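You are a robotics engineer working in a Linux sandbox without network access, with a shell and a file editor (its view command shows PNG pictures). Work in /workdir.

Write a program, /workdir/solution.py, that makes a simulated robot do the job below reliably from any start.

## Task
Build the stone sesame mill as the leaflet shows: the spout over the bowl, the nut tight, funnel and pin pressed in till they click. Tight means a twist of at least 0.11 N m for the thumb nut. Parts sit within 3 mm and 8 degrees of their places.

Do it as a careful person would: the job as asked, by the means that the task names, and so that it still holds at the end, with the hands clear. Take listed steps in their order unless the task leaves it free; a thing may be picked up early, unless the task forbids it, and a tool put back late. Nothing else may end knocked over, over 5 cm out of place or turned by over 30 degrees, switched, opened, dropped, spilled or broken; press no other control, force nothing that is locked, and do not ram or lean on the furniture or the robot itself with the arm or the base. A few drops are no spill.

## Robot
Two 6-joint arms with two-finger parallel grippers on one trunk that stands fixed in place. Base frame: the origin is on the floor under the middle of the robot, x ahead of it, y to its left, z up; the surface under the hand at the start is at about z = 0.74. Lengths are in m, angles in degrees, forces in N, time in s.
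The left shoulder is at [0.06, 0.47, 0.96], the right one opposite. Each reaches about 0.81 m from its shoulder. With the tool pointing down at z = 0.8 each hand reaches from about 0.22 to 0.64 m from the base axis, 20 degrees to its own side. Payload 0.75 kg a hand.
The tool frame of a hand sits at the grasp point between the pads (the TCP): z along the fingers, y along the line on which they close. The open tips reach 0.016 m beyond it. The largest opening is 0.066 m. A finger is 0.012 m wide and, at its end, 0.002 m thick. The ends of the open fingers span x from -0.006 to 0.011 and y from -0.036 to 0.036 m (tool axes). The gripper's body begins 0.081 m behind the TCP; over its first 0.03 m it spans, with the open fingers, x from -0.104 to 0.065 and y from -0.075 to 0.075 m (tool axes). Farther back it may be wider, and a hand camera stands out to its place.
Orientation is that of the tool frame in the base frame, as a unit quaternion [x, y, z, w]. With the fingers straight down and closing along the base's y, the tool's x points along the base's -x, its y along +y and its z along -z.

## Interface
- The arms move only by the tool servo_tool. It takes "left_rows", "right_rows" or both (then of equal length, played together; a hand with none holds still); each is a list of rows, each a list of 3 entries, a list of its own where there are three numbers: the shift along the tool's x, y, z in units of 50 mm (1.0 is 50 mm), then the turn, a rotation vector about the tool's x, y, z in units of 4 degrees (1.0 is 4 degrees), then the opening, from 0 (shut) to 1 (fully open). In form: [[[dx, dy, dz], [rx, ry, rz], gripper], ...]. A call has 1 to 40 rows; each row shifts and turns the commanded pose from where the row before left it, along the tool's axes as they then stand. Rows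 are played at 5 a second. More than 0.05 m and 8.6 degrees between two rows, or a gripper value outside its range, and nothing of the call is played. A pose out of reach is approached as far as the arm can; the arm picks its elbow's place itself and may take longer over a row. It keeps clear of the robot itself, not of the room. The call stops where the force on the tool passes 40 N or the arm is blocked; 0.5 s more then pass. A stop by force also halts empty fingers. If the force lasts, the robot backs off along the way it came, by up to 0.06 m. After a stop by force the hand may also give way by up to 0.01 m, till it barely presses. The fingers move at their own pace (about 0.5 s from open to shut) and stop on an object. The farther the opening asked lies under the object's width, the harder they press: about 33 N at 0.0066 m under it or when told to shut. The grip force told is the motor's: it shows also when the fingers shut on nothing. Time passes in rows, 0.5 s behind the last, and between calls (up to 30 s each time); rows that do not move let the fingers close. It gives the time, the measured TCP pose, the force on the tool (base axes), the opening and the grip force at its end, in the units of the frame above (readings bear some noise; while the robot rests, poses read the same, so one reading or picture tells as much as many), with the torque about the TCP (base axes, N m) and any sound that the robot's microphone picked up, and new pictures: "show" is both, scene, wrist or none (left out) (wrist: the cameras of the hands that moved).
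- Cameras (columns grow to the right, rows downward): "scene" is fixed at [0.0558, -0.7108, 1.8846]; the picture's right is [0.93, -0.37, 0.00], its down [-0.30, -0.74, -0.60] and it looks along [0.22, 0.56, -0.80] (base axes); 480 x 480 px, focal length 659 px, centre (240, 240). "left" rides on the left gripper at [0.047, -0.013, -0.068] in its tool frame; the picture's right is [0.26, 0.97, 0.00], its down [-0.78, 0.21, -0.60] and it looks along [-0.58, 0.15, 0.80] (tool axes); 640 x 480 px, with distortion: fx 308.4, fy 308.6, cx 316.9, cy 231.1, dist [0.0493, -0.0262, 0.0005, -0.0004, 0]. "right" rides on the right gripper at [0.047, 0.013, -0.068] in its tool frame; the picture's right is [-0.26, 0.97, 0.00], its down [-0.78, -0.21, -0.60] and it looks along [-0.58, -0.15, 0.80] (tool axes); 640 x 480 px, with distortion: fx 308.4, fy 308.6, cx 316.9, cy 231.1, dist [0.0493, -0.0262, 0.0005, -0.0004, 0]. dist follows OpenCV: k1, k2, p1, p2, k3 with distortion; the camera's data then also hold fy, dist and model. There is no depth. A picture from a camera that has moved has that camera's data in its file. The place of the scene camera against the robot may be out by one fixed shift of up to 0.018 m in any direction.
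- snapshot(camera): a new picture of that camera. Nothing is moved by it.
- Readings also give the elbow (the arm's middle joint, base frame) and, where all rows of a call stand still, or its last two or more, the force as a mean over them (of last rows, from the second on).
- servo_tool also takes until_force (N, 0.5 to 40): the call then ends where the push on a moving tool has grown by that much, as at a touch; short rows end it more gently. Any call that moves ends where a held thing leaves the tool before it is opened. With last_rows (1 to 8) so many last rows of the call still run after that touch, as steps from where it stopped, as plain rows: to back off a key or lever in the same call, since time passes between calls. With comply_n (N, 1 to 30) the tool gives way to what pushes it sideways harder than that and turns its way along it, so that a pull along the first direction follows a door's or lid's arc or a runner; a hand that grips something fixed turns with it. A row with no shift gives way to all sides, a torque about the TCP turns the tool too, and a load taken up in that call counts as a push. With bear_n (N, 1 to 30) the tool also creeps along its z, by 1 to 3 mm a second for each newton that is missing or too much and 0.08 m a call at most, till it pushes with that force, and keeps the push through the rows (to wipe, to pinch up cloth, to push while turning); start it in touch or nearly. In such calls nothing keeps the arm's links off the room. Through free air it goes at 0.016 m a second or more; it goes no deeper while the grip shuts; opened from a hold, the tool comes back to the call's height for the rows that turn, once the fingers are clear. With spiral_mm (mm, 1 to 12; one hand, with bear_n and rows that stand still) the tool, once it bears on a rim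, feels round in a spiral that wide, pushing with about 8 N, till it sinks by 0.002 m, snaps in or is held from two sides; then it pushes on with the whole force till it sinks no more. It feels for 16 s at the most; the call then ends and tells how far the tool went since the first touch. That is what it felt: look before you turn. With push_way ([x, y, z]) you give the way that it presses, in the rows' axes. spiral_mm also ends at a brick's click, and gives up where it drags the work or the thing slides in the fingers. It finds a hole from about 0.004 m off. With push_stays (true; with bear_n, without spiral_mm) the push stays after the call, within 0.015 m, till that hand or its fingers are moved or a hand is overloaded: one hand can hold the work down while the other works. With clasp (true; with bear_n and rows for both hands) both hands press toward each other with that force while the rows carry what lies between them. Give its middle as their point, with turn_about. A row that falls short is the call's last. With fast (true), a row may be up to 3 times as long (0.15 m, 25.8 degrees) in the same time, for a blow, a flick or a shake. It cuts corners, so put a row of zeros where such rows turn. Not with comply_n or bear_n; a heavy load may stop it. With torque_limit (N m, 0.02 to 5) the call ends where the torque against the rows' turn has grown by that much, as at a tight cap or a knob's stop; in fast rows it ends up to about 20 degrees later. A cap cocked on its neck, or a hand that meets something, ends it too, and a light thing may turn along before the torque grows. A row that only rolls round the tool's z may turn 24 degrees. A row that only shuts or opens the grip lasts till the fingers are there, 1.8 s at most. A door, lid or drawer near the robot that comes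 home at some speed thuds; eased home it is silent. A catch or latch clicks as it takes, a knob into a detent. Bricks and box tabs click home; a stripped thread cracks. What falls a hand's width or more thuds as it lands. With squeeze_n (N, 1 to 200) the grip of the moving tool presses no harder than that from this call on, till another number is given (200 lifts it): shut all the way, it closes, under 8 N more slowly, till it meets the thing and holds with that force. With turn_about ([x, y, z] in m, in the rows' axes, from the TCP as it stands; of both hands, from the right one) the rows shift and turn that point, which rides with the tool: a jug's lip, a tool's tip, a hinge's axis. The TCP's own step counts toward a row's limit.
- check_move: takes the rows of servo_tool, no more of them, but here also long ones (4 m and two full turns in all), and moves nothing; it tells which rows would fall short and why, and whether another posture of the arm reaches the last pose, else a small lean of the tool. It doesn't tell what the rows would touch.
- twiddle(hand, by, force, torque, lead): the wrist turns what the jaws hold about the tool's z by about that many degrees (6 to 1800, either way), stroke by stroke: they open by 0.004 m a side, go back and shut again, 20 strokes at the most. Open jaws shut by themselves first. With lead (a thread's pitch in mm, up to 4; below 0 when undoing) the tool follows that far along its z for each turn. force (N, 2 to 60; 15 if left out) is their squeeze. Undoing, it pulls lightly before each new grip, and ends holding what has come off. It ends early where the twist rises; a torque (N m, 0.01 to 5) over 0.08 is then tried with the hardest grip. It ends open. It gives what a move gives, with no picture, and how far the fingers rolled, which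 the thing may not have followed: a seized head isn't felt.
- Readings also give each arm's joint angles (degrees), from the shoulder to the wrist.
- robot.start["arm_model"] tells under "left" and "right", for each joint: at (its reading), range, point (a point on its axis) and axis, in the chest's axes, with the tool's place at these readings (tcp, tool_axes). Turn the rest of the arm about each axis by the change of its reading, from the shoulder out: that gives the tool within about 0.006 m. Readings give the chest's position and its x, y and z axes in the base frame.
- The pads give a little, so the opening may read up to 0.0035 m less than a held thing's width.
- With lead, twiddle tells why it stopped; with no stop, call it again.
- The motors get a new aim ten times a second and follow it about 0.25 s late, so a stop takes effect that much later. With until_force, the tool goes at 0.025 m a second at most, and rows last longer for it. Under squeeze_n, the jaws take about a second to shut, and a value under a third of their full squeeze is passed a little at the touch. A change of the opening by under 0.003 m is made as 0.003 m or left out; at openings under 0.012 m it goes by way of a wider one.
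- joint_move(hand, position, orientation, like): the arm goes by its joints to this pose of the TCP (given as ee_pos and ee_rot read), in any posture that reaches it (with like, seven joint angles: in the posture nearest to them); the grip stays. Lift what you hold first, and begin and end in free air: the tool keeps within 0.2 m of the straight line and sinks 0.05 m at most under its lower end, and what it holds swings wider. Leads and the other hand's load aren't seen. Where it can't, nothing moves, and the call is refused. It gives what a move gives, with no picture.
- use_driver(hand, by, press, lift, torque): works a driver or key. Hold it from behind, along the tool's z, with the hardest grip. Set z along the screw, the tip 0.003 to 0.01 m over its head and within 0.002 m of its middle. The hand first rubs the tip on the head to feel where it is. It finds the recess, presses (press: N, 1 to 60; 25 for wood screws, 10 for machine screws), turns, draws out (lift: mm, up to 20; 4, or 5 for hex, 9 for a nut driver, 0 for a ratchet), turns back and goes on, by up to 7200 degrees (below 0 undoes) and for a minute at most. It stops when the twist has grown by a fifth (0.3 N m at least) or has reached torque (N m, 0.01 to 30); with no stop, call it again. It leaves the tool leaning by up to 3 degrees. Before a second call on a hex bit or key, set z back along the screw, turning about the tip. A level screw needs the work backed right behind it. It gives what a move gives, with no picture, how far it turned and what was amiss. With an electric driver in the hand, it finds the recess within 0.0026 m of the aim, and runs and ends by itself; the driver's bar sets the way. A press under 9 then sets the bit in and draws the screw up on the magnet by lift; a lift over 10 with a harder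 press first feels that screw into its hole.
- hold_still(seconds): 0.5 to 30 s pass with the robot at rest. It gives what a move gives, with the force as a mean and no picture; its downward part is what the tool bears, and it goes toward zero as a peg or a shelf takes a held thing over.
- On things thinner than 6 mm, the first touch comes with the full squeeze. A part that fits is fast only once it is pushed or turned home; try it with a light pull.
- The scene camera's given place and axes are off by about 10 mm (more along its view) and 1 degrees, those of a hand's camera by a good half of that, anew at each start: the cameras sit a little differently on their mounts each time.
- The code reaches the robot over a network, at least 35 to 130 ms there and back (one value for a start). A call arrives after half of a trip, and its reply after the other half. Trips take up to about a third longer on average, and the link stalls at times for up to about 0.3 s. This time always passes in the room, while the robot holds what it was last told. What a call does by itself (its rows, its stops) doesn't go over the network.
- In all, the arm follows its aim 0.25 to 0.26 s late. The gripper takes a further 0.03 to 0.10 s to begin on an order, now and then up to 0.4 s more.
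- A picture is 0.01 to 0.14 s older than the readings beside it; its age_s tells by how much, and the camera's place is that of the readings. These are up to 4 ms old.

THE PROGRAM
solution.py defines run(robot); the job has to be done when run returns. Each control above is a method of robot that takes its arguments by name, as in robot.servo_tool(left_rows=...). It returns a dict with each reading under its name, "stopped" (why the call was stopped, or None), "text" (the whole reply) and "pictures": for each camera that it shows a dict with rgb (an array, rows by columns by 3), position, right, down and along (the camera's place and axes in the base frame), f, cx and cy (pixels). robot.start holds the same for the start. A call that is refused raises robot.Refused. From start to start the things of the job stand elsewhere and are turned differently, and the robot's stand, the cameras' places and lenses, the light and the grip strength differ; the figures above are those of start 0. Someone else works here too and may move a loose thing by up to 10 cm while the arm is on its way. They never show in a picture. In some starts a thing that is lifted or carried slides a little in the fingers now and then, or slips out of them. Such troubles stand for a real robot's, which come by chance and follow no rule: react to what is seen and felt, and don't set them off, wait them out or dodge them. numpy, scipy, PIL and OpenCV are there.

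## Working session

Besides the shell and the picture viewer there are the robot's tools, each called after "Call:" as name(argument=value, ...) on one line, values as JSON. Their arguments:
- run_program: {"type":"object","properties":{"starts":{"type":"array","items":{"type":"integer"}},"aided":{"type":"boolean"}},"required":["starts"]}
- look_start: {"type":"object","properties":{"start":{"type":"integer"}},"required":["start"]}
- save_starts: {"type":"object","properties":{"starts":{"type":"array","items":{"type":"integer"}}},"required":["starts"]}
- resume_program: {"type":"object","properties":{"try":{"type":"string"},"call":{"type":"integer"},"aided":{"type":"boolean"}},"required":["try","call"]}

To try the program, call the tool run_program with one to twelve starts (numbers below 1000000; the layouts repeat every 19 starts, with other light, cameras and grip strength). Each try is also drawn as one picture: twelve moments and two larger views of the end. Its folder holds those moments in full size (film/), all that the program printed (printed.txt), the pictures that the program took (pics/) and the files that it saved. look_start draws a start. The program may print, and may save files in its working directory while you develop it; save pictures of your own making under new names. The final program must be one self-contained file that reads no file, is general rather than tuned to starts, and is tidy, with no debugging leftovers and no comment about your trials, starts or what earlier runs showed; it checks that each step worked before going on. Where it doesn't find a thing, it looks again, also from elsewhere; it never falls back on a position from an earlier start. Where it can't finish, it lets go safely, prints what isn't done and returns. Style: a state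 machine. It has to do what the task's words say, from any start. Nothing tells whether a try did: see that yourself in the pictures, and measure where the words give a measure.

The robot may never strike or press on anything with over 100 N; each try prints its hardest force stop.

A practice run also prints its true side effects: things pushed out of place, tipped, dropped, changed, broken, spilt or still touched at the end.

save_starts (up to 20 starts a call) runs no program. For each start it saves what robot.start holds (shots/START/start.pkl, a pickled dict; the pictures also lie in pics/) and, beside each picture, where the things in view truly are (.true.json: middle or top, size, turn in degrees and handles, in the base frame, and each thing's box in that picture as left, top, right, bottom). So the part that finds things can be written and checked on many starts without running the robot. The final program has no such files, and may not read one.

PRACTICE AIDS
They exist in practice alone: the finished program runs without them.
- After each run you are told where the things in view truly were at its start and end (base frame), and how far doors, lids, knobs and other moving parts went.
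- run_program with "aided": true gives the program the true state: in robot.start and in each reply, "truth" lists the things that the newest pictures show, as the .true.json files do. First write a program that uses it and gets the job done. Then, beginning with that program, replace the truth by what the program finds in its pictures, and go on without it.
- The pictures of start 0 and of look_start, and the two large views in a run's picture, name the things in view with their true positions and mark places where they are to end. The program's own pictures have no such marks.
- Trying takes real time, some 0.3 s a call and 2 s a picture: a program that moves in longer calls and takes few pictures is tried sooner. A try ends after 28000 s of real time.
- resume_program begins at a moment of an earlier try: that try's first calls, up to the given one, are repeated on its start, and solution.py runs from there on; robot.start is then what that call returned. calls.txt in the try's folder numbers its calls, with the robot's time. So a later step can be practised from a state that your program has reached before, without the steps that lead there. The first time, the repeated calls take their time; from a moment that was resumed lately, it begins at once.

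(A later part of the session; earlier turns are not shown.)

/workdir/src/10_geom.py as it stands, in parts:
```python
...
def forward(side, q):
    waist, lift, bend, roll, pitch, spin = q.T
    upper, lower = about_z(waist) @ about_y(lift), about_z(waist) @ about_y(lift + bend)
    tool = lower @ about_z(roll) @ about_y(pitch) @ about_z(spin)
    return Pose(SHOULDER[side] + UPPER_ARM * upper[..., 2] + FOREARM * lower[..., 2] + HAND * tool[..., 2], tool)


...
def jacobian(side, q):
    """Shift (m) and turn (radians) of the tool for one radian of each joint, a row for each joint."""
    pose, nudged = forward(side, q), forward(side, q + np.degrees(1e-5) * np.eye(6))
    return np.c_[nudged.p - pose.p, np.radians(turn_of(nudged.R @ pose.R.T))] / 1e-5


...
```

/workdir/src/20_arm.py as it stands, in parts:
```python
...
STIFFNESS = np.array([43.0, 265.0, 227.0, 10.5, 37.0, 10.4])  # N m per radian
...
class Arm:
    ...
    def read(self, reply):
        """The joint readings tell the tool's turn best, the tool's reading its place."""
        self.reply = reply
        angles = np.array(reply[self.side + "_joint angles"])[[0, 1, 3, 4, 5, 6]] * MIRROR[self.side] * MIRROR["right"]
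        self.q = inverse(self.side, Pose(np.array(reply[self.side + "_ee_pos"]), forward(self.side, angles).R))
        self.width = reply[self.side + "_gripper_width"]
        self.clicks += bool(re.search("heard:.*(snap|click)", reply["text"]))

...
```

```bash
cd /workdir && grep -E "stroke [0-9l r]|^TROUBLE" runs/028_start0/log.txt | sed 's/ dq \[[^]]*\]//; s/ n [0-9]*$//; s/  */ /g' | cut -c1-170 | sed -n 16,56p
```

```text
 stroke 14 h 2.45 twist -0.01 squeeze 13 grip 11.4 yaw -94.0 lag [-3.7 -4.2 -0.2] F [-13.8, 6.6, 1.4] M [-0.21, -0.27, 0.15] w 28.6
 stroke 15 h 1.93 twist -0.01 squeeze 13 grip 10.7 yaw 148.0 lag [-4.1 -4.6 0.6] F [-12.9, 6.4, 1.9] M [-0.15, -0.3, 0.15] w 28.6
 stroke 16 h 1.52 twist 0.00 squeeze 13 grip 11.9 yaw 27.0 lag [-4.3 -5.4 2.4] F [-12.7, 5.5, 2.9] M [-0.06, -0.29, 0.16] w 28.6
 stroke 17 h 1.18 twist 0.01 squeeze 14 grip 11.7 yaw -93.0 lag [-3.9 -4.8 -1.4] F [-13.6, 6.0, 0.0] M [-0.14, -0.29, 0.17] w 28.6
 stroke 18 h 0.78 twist 0.22 squeeze 14 grip 13.5 yaw 149.0 lag [-3.8 -4.2 0.6] F [-14.0, 7.9, 0.9] M [-0.11, -0.41, 0.38] w 28.6
TROUBLE the thumb nut isn't on the spindle
 stroke left 13
 stroke 0 h -0.43 twist 0.00 squeeze 8 grip 0.1 yaw 149.0 lag [ 0. 3.3 -4.7] F [-15.2, 10.1, 0.3] M [-0.13, -0.21, 0.2] w 40.9
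 stroke 1 h 0.11 twist -0.03 squeeze 11 grip 10.0 yaw 147.0 lag [-2.3 -0.7 -4.5] F [-13.1, 7.3, -0.4] M [-0.06, -0.29, 0.17] w 28.8
 stroke 2 h 0.22 twist -0.03 squeeze 11 grip 9.2 yaw 147.0 lag [-2.2 -1.3 -4.3] F [-14.6, 8.5, -0.1] M [-0.06, -0.31, 0.17] w 28.8
 stroke 3 h 0.33 twist -0.01 squeeze 12 grip 9.1 yaw 147.0 lag [-2.6 -1. -3.3] F [-14.8, 8.4, 0.6] M [-0.04, -0.34, 0.19] w 28.8
 stroke 4 h 0.29 twist -0.03 squeeze 12 grip 10.2 yaw 147.0 lag [-2.8 -1.8 -3. ] F [-13.3, 7.1, -0.4] M [-0.05, -0.36, 0.17] w 28.8
 stroke 5 h 0.28 twist -0.21 squeeze 12 grip 9.8 yaw 147.0 lag [-2.5 -1.6 -3.5] F [-4.7, 3.4, 3.9] M [-0.12, 0.02, -0.01] w 28.8
 stroke 6 h 0.29 twist -0.03 squeeze 13 grip 9.4 yaw 147.0 lag [-2. 0.5 -4. ] F [-14.5, 8.5, -0.1] M [-0.07, -0.25, 0.17] w 28.6
 stroke 7 h 0.27 twist -0.03 squeeze 13 grip 11.6 yaw 147.0 lag [-3. -2.4 -3.7] F [-13.2, 7.4, 0.3] M [-0.06, -0.39, 0.17] w 28.8
 stroke 8 h 0.30 twist -0.01 squeeze 13 grip 10.8 yaw 147.0 lag [-2.1 0.2 -3.5] F [-14.8, 9.4, 0.0] M [0.01, -0.36, 0.19] w 28.8
 stroke 9 h 0.26 twist 0.04 squeeze 13 grip 13.1 yaw 147.0 lag [-2.8 -2.7 -1.9] F [-14.4, 8.4, 0.3] M [-0.11, -0.37, 0.24] w 28.8
 stroke 10 h 0.29 twist 0.00 squeeze 14 grip 11.3 yaw 147.0 lag [-2.7 -1.9 -2.4] F [-14.4, 8.4, 0.8] M [-0.05, -0.37, 0.2] w 28.8
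 stroke 11 h 0.32 twist -0.03 squeeze 14 grip 12.4 yaw 147.0 lag [-2.8 -2.3 -3.6] F [-13.5, 7.8, 0.4] M [-0.06, -0.35, 0.17] w 28.8
 stroke 12 h 0.33 twist 0.00 squeeze 14 grip 12.8 yaw 147.0 lag [-2.6 -1.6 -3.5] F [-14.8, 8.5, -0.5] M [-0.06, -0.34, 0.2] w 28.6
 stroke 13 h 0.34 twist -0.02 squeeze 15 grip 11.8 yaw 147.0 lag [-2.7 -2.1 -3.3] F [-14.2, 8.9, 0.4] M [-0.04, -0.36, 0.18] w 28.6
 stroke 14 h 0.24 twist 0.01 squeeze 15 grip 12.5 yaw 147.0 lag [-2.5 -0.8 -3. ] F [-13.4, 8.7, 0.1] M [0.0, -0.34, 0.21] w 28.6
 stroke 15 h 0.16 twist 0.00 squeeze 15 grip 14.4 yaw 147.0 lag [-3.4 -4. -1. ] F [-11.6, 4.2, 0.8] M [-0.2, -0.23, 0.2] w 28.6
 stroke 16 h 0.17 twist 0.00 squeeze 16 grip 13.3 yaw 147.0 lag [-3.6 -4.3 -2.6] F [-14.1, 8.1, 0.9] M [-0.01, -0.38, 0.2] w 28.6
 stroke 17 h 0.24 twist -0.01 squeeze 16 grip 14.0 yaw 147.0 lag [-2.5 -1.7 -2.6] F [-14.9, 8.6, -0.3] M [-0.06, -0.36, 0.19] w 28.6
 stroke 18 h 0.20 twist 0.06 squeeze 16 grip 14.1 yaw 147.0 lag [-3.2 -2.7 -0.6] F [-14.2, 8.0, -0.3] M [-0.02, -0.41, 0.26] w 28.6
 stroke 19 h 0.49 twist 0.07 squeeze 21 grip 19.3 yaw 147.0 lag [-3. -2.2 -2.1] F [-16.0, 9.5, 0.6] M [-0.03, -0.41, 0.27] w 28.6
 stroke 20 h 0.66 twist 0.04 squeeze 27 grip 25.2 yaw 147.0 lag [-2.5 -0.3 -1.8] F [-14.5, 8.4, 0.4] M [-0.01, -0.44, 0.24] w 28.6
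 stroke 21 h 0.43 twist 0.27 squeeze 28 grip 21.8 yaw 147.0 lag [ -5.7 -10.6 3.7] F [-11.3, 0.5, 0.4] M [-0.07, -0.29, 0.47] w 27.7
 stroke 22 h 0.58 twist 0.02 squeeze 28 grip 25.1 yaw 147.0 lag [-2.8 -0.7 -1.9] F [-14.5, 8.8, 0.9] M [-0.02, -0.33, 0.22] w 28.6
TROUBLE the left arm was stopped: stopped in row 22 (left hand): the held thing left the tool; the commanded pose is now the measured one
 stroke left 13
 stroke 0 h -0.46 twist 0.00 squeeze 8 grip 0.1 yaw 147.0 lag [ 1.7 4.3 -5.4] F [-15.0, 10.1, -1.1] M [-0.02, -0.32, 0.18] w 40.9
 stroke 1 h -0.00 twist 0.04 squeeze 11 grip 9.3 yaw 147.0 lag [-1.9 0.7 -3.9] F [-16.1, 9.5, -0.9] M [-0.06, -0.37, 0.22] w 28.6
 stroke 2 h -0.05 twist 0.09 squeeze 11 grip 9.4 yaw 147.0 lag [-2.6 -1.3 -3.5] F [-16.5, 9.2, 1.1] M [-0.22, -0.25, 0.27] w 28.6
TROUBLE the thumb nut isn't on the spindle
 stroke left 13
 stroke 0 h -0.65 twist 0.00 squeeze 8 grip 0.1 yaw 147.0 lag [ 1.2 4.1 -6.2] F [-16.6, 10.0, -1.0] M [-0.03, -0.32, 0.18] w 40.6
 stroke 1 h -0.16 twist 0.10 squeeze 11 grip 9.1 yaw 147.0 lag [-1.9 1.4 -3.6] F [-15.7, 8.8, 0.1] M [-0.07, -0.34, 0.28] w 28.6
TROUBLE the thumb nut isn't on the spindle
 stroke left 13
```

```bash
cd /workdir && grep -A12 "^PRESS funnel" runs/028_start7/log.txt | cut -c1-200 | sed 's/  */ /g'; cat src/45_fit.py | sed -n 1,142p | grep -n "def \|class " ; grep -n "def freedom" -A8 src/45_fit.py; grep -n "JOINT_LOW\b.*=" src/10_geom.py
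```

```text
PRESS funnel n 444 t 992
 pressing left lean 0 [-41. 49. 49. 5. 83. 153.]
 refit funnel sup 0.64 n 103 moved [0.9 0.1 2.4] [0. 0. 0.]
 down 14 lag [-0.2 -1.4 0.5] dq [-0.04 0.2 -0.46 -0.24 0.3 0.05] F [2.2, -2.7, 4.5] M [0.08, 0.27, 0.03] w 17.8 n 448
 down 0 lag [-0. -0.2 -0.3] dq [ 0.07 0.07 -0.05 -0.24 0.02 0.06] F [-1.4, -0.1, 2.7] M [0.0, 0.14, 0.0] w 17.8 n 449
 push 3 sunk -0.0 lag [ 5.1 4.1 -0.8] dq [ 0.51 -0.02 0.19 0.46 -0.62 0.1 ] F [12.5, -8.6, 11.6] M [0.19, 0.09, 0.03] w 18.1 n 451
 push 6 sunk 0.8 lag [5. 4.2 0. ] dq [ 0.56 -0.02 0.02 0.36 -0.37 0.15] F [-1.7, 4.3, 10.0] M [-0.05, -0.39, 0.0] w 18.1 n 452
 push 9 sunk 0.7 lag [ 5. 4.4 -0.2] dq [ 0.73 -0.03 0.08 -0.04 -0.42 0.31] F [7.7, -5.1, 16.9] M [0.25, -0.01, 0.06] w 18.1 n 453
 push 12 sunk 0.9 lag [ 5. 4.5 -0.1] dq [ 0.73 0.05 -0.06 -0.04 -0.24 0.13] F [4.2, -1.0, 18.1] M [0.05, -0.06, 0.04] w 18.1 n 454
 push 15 sunk 1.0 lag [ 5.1 4.9 -0.3] dq [ 0.89 -0.15 0.33 -0.34 -0.64 0.26] F [11.7, -6.6, 22.9] M [0.29, -0.06, 0.06] w 18.1 n 455
 push 18 sunk 1.3 lag [ 5.6 5.1 -0.2] dq [ 1.04 -0.18 0.36 -0.64 -0.74 0.12] F [12.0, -7.2, 26.8] M [0.31, -0.08, 0.05] w 18.2 n 456
 push 21 sunk 1.5 lag [5.5 5.2 0. ] dq [ 1.05 -0.15 0.27 -0.64 -0.58 0.15] F [-0.6, 3.9, 25.1] M [-0.25, -0.4, -0.02] w 18.1 n 457
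 push 24 sunk 1.5 lag [5.6 5.6 0.2] dq [ 1.21 -0.19 0.31 -0.94 -0.59 0.2 ] F [6.4, 0.2, 31.0] M [0.09, -0.35, -0.01] w 18.1 n 458
7:class Fit:
13:def freedom(shift, lift, tilt, spin, axis=UP):
19:def nudged(pose, pivot, change):
23:def edge_strips(shape, pose, view, camera, reach, others=(), only_wires=False):
49:def gather_strips(shape, pose, sights, reach, others=(), only_wires=False):
54:def edge_likeness(contrast):
61:def search_step(likeness, slopes, random):
78:def nearest_ridge(contrast, reach):
88:def gleam(pose, sights):
102:def fit_shape(shape, guess, sights, spread, others=(), searches=2):
130:def best_spin(shape, pose, sights, period, others=()):
132:    def merit(angle):
139:def in_room(views):
13:def freedom(shift, lift, tilt, spin, axis=UP):
14-    """Columns of likely shifts (mm) and turns (degrees): across and along an axis, and about it."""
15-    frame = swing(UP, axis)
16-    return block_diag(frame * np.array([shift, shift, lift]) * MM, frame * np.radians([tilt, tilt, spin]))
17-
18-
19-def nudged(pose, pivot, change):
20-    return pose.turned(turn(np.degrees(change[3:])), pivot).moved(change[:3])
21-
102:JOINT_LOW = np.array([-120.0, -70.0, 17.0, -160.0, 14.0, -168.0])
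```

```bash
cd /workdir && awk '/^PRESS handle pin/{c=1} c' runs/028_start6/log.txt | grep -E "push |pressing" | cut -c1-170 | sed 's/ M \[[^]]*\]//; s/ w [0-9.]* n [0-9]*$//; s/  */ /g' | sed -n '1,22p;37,50p'; for s in 7 3; do awk '/^PRESS handle pin/{c=1} c' runs/028_start$s/log.txt | grep -E "push |pressing" | cut -c1-170 | sed 's/ M \[[^]]*\]//; s/ w [0-9.]* n [0-9]*$//; s/  */ /g' | tail -5; done
```

```text
 pressing right lean 55 [ 31. 56. 55. 65. 55. -95.]
 push 3 sunk -2.4 lag [-0.7 0.4 2.3] dq [ 0.14 -0.35 0.05 -0.5 -0.12 0.2 ] F [2.9, 1.7, 9.5]
 push 6 sunk -2.3 lag [-1.5 0.5 1.8] dq [ 0.47 -0.6 -0.09 -2.26 -0.39 0.11] F [3.5, 3.1, 14.5]
 push 9 sunk -1.8 lag [-1.3 -0.9 -0.8] dq [ 0.62 -0.69 -0.07 -3.84 -0.74 0.12] F [3.4, 2.7, 18.6]
 push 12 sunk 0.8 lag [-0.9 -4.6 -5.8] dq [ 0.59 -0.58 -0.23 -5.97 -0.6 0.25] F [-5.2, -1.4, 20.0]
 push 15 sunk 6.6 lag [-1. -4.6 -0.8] dq [ 0.7 -1.1 -0.45 -6.96 -0.46 0.17] F [2.8, 4.0, 29.4]
 push 18 sunk 7.4 lag [-1. -4.8 -0.5] dq [ 0.86 -1.21 -0.7 -8.13 -0.49 0.13] F [4.8, 4.8, 34.7]
 push 21 sunk 7.9 lag [-1.1 -5.2 -0.5] dq [ 1.1 -1.5 -0.65 -9.49 -0.86 0.09] F [4.6, 6.0, 39.8]
 pressing right lean 60 [ 30. 54. 67. 86. 48. -110.]
 pressing right lean 40 [ 32. 63. 37. 46. 69. -91.]
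 push 3 sunk -2.7 lag [0.8 0.4 1.4] dq [ 0.08 -0.04 -0.29 -0.41 -0.05 -0.03] F [8.8, 4.0, 9.9]
 push 6 sunk -1.4 lag [0.1 0.2 0.9] dq [ 0.47 -0.28 -0.35 -2.04 -0.14 0.02] F [5.3, 4.8, 13.8]
 push 9 sunk -0.9 lag [ 0.2 -0.7 0.5] dq [ 0.81 -0.7 -0.1 -3.72 -0.52 -0.37] F [9.9, 8.9, 18.6]
 push 12 sunk -0.5 lag [-0.1 -1.2 -0.5] dq [ 1.17 -1.18 0.5 -5.17 -1.23 -0.97] F [15.8, 13.8, 23.6]
 push 15 sunk 0.5 lag [-0.5 -1.6 -0.4] dq [ 1.58 -1.36 0.24 -6.97 -1.14 -0.81] F [-9.0, 0.7, 22.9]
 push 18 sunk 0.8 lag [-0.8 -1.7 -0.2] dq [ 2. -1.35 -0.4 -8.81 -0.75 -0.4 ] F [-6.3, 3.3, 27.7]
 pressing right lean 35 [ 34. 63. 36. 41. 69. -85.]
 push 3 sunk -2.8 lag [ 0.6 -0.6 1.1] dq [ 0.06 -0.13 -0.15 -0.61 0.04 0.36] F [5.5, 3.8, 11.3]
 push 6 sunk -1.1 lag [ 0. -0.2 0.9] dq [ 0.51 -0.27 -0.37 -2.22 0.03 0.46] F [9.2, 8.0, 15.3]
 push 9 sunk -0.9 lag [ 0.2 -1.1 -0.6] dq [ 0.81 -0.33 -0.47 -3.73 -0.02 0.1 ] F [0.5, 3.1, 16.6]
 push 12 sunk 0.6 lag [ 0.1 -1.8 -1.5] dq [ 1.16 -0.55 -0.38 -5.32 -0.21 0.2 ] F [-3.4, 1.7, 19.8]
 push 15 sunk 2.1 lag [ 0.1 -1.7 -0.3] dq [ 1.44 -0.83 -0.34 -6.36 -0.39 0.07] F [5.8, 8.9, 26.3]
 push 21 sunk 5.4 lag [ 0.2 -1.5 0. ] dq [ 2.07 -1.37 -0.02 -8.88 -1.32 0.86] F [-1.7, 5.6, 32.4]
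 pressing right lean 40 [ 33. 60. 42. 47. 64. -85.]
 push 3 sunk -3.0 lag [-0.1 0.4 1.2] dq [ 0.11 -0.19 0.05 -0.28 -0.17 -0.11] F [7.9, 4.6, 11.7]
 push 6 sunk -1.2 lag [-0.7 0.6 0.9] dq [ 0.56 -0.44 -0.07 -2.1 -0.39 0. ] F [4.8, 4.6, 14.1]
 push 9 sunk -0.9 lag [-0.9 0.1 -0.4] dq [ 0.81 -0.46 -0.22 -3.38 -0.36 -0.05] F [-4.9, 0.5, 17.4]
 push 12 sunk 0.4 lag [-0.7 -1.5 -3.7] dq [ 1.11 -0.46 -0.27 -5.26 -0.5 -0.19] F [-1.6, 2.7, 19.6]
 push 15 sunk 4.1 lag [-0.7 -1. -1. ] dq [ 1.44 -0.66 -0.82 -6.73 -0.28 0.31] F [-3.9, 2.8, 25.0]
 push 18 sunk 5.1 lag [-0.8 -0.9 -1. ] dq [ 1.82 -0.83 -0.95 -8.25 -0.43 0.58] F [-1.7, 6.0, 31.1]
 pressing right lean 40 [53. 55. 50. -3. 35. 10.]
 push 3 sunk -2.2 lag [-0.3 0.9 2.1] dq [ 0.1 -0.23 0.21 -0.26 -0.42 0.29] F [5.6, 11.0, 9.9]
 push 6 sunk -2.1 lag [-0.5 0.7 1.9] dq [ 0.16 -0.18 0.09 -0.51 -0.14 0.72] F [2.1, 4.4, 10.6]
 push 9 sunk -1.9 lag [-1.4 0. 1.1] dq [ 0.17 -0.09 -0.19 -0.32 0.65 0.34] F [3.2, 5.5, 13.5]
 push 12 sunk -1.1 lag [-1.9 -0.7 -3.1] dq [ 0.12 0.18 -0.06 -0.06 0.64 0.25] F [5.7, 10.6, 14.9]
 pressing right lean 35 [52. 43. 68. 0. 37. 6.]
 push 3 sunk -4.0 lag [1. 0.6 4. ] dq [ 0. -0.41 0.2 -0.26 -0.56 0.39] F [1.1, 1.5, 11.9]
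 push 6 sunk -4.0 lag [1. 0.4 3.8] dq [-0.06 -0.39 0.15 0.01 -0.43 -0.06] F [-2.2, -2.3, 10.6]
 push 9 sunk -3.8 lag [0.7 0.1 3.4] dq [ 0.05 -0.4 0.23 -0.51 -0.4 0.62] F [0.4, -2.3, 13.0]
 push 12 sunk -3.4 lag [-0.7 -1.1 -1.3] dq [-0.02 -0.01 0.15 0.06 0.19 -0.34] F [3.3, 3.8, 16.0]
```

```bash
cd /workdir && export OMP_NUM_THREADS=1 && sed -n 96,131p src/10_geom.py && cat > w/t1.py <<'E'
exec(open('w/L.py').read())
for side,q in (('right',[32,63,37,46,69,-91]),('right',[31,56,55,65,55,-95]),('right',[47,54,44,-15,57,-142])):
    q=np.array(q,float); J=jacobian(side,q)
    print(np.degrees(J@[0,0,-18,0,0,0]/STIFFNESS), J[:,2])
    d=np.zeros(6); d[3]=1; print((forward(side,q+d).p-forward(side,q).p)*1e3)
E
python w/t1.py; grep -A8 "^PRESS funnel" runs/028_start8/log.txt | grep "push\|pressing" | cut -c1-170; grep -A12 "^PRESS funnel" runs/028_start6/log.txt | grep "push\|pressing" | cut -c1-170
```

```text
# ---------------------------------------------------------------- arm kinematics
# Joint vectors: waist, upper arm from upright, elbow bend, forearm roll, wrist pitch, wrist roll.

SHOULDER = {"left": np.array([0.06, 0.47, 0.96]), "right": np.array([0.06, -0.47, 0.96])}
UPPER_ARM, FOREARM, HAND = 0.3059, 0.3000, 0.1997
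JOINT_LOW = np.array([-120.0, -70.0, 17.0, -160.0, 14.0, -168.0])
JOINT_HIGH = np.array([120.0, 78.0, 158.0, 160.0, 120.0, 168.0])


def forward(side, q):
    waist, lift, bend, roll, pitch, spin = q.T
    upper, lower = about_z(waist) @ about_y(lift), about_z(waist) @ about_y(lift + bend)
    tool = lower @ about_z(roll) @ about_y(pitch) @ about_z(spin)
    return Pose(SHOULDER[side] + UPPER_ARM * upper[..., 2] + FOREARM * lower[..., 2] + HAND * tool[..., 2], tool)


def inverse(side, pose):
    x, y, z = (pose.p - HAND * pose.axis - SHOULDER[side]).T
    bend = np.arccos(np.clip((x * x + y * y + z * z - UPPER_ARM ** 2 - FOREARM ** 2) / (2 * UPPER_ARM * FOREARM), -1, 1))
    lift = np.arctan2(np.hypot(x, y), z) - np.arctan2(FOREARM * np.sin(bend), UPPER_ARM + FOREARM * np.cos(bend))
    waist = np.arctan2(y, x)
    rest = about_y(-np.degrees(lift + bend)) @ about_z(-np.degrees(waist)) @ pose.R
    return np.degrees([waist, lift, bend, np.arctan2(rest[..., 1, 2], rest[..., 0, 2]),
                       np.arccos(np.clip(rest[..., 2, 2], -1, 1)), np.arctan2(rest[..., 2, 1], -rest[..., 2, 0])]).T


def jacobian(side, q):
    """Shift (m) and turn (radians) of the tool for one radian of each joint, a row for each joint."""
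    pose, nudged = forward(side, q), forward(side, q + np.degrees(1e-5) * np.eye(6))
    return np.c_[nudged.p - pose.p, np.radians(turn_of(nudged.R @ pose.R.T))] / 1e-5


def joint_margin(q):
    """Degrees to the nearest limit, singular wrist or stretched elbow."""
    return np.minimum(q - JOINT_LOW, JOINT_HIGH - q).min(-1)
[  0.       2.3973   1.5603 -12.9725   0.4622   0.    ] [ 0.     -0.616  -0.3434  0.1321 -0.0166  0.    ]
[-0.8393  2.1167  2.3244]
[  0.       2.3967   1.6457 -13.5949  -0.3744   0.    ] [ 0.     -0.6158 -0.3622  0.1384  0.0134  0.    ]
[0.1883 1.4944 2.4254]
[0.     2.4509 1.7368 4.2162 2.2501 0.    ] [ 0.     -0.6297 -0.3823 -0.0429 -0.0807  0.    ]
[-2.1392  1.8555 -0.7248]
   pressing right lean 28 [  47.   54.   44.  -15.   57. -142.]
      push 3 sunk 2.1 lag [ 0.4  0.2 -1. ] dq [ 0.02 -0.06  0.38 -0.21 -0.58  0.79] F [-4.5, -4.9, 6.2] M [0.1, -0.31, 0.05] w 17.6 n 480
      push 6 sunk 3.1 lag [ 0.   0.  -0.9] dq [-0.11 -0.06  0.27  0.34 -0.37  0.59] F [4.4, 3.6, 11.9] M [-0.23, -0.1, -0.04] w 17.3 n 481
   pressing right lean 28 [51. 45. 59. -0. 48.  7.]
      push 3 sunk -0.8 lag [-0.7 -0.6 -3.3] dq [ 0.05  0.14  0.32 -0.14 -0.19  0.15] F [3.5, 5.1, 6.8] M [-0.24, 0.25, 0.03] w 16.7 n 645
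      push 6 sunk 3.3 lag [-0.7 -0.6 -0.7] dq [ 0.08 -0.01  0.07 -0.27  0.21  0.21] F [0.7, 1.8, 10.3] M [0.07, -0.23, 0.06] w 16.2 n 646
      push 9 sunk 4.0 lag [-2.  -1.5 -1.7] dq [ 0.15 -0.09  0.32 -0.3   0.34  0.29] F [0.4, -0.9, 12.5] M [0.09, -0.28, 0.07] w 15.7 n 647
      push 12 sunk 5.7 lag [-1.7 -1.2 -0.5] dq [ 0.15 -0.18  0.31 -0.39  0.24  0.28] F [7.9, 7.4, 20.2] M [-0.29, 0.28, 0.03] w 15.7 n 648
```

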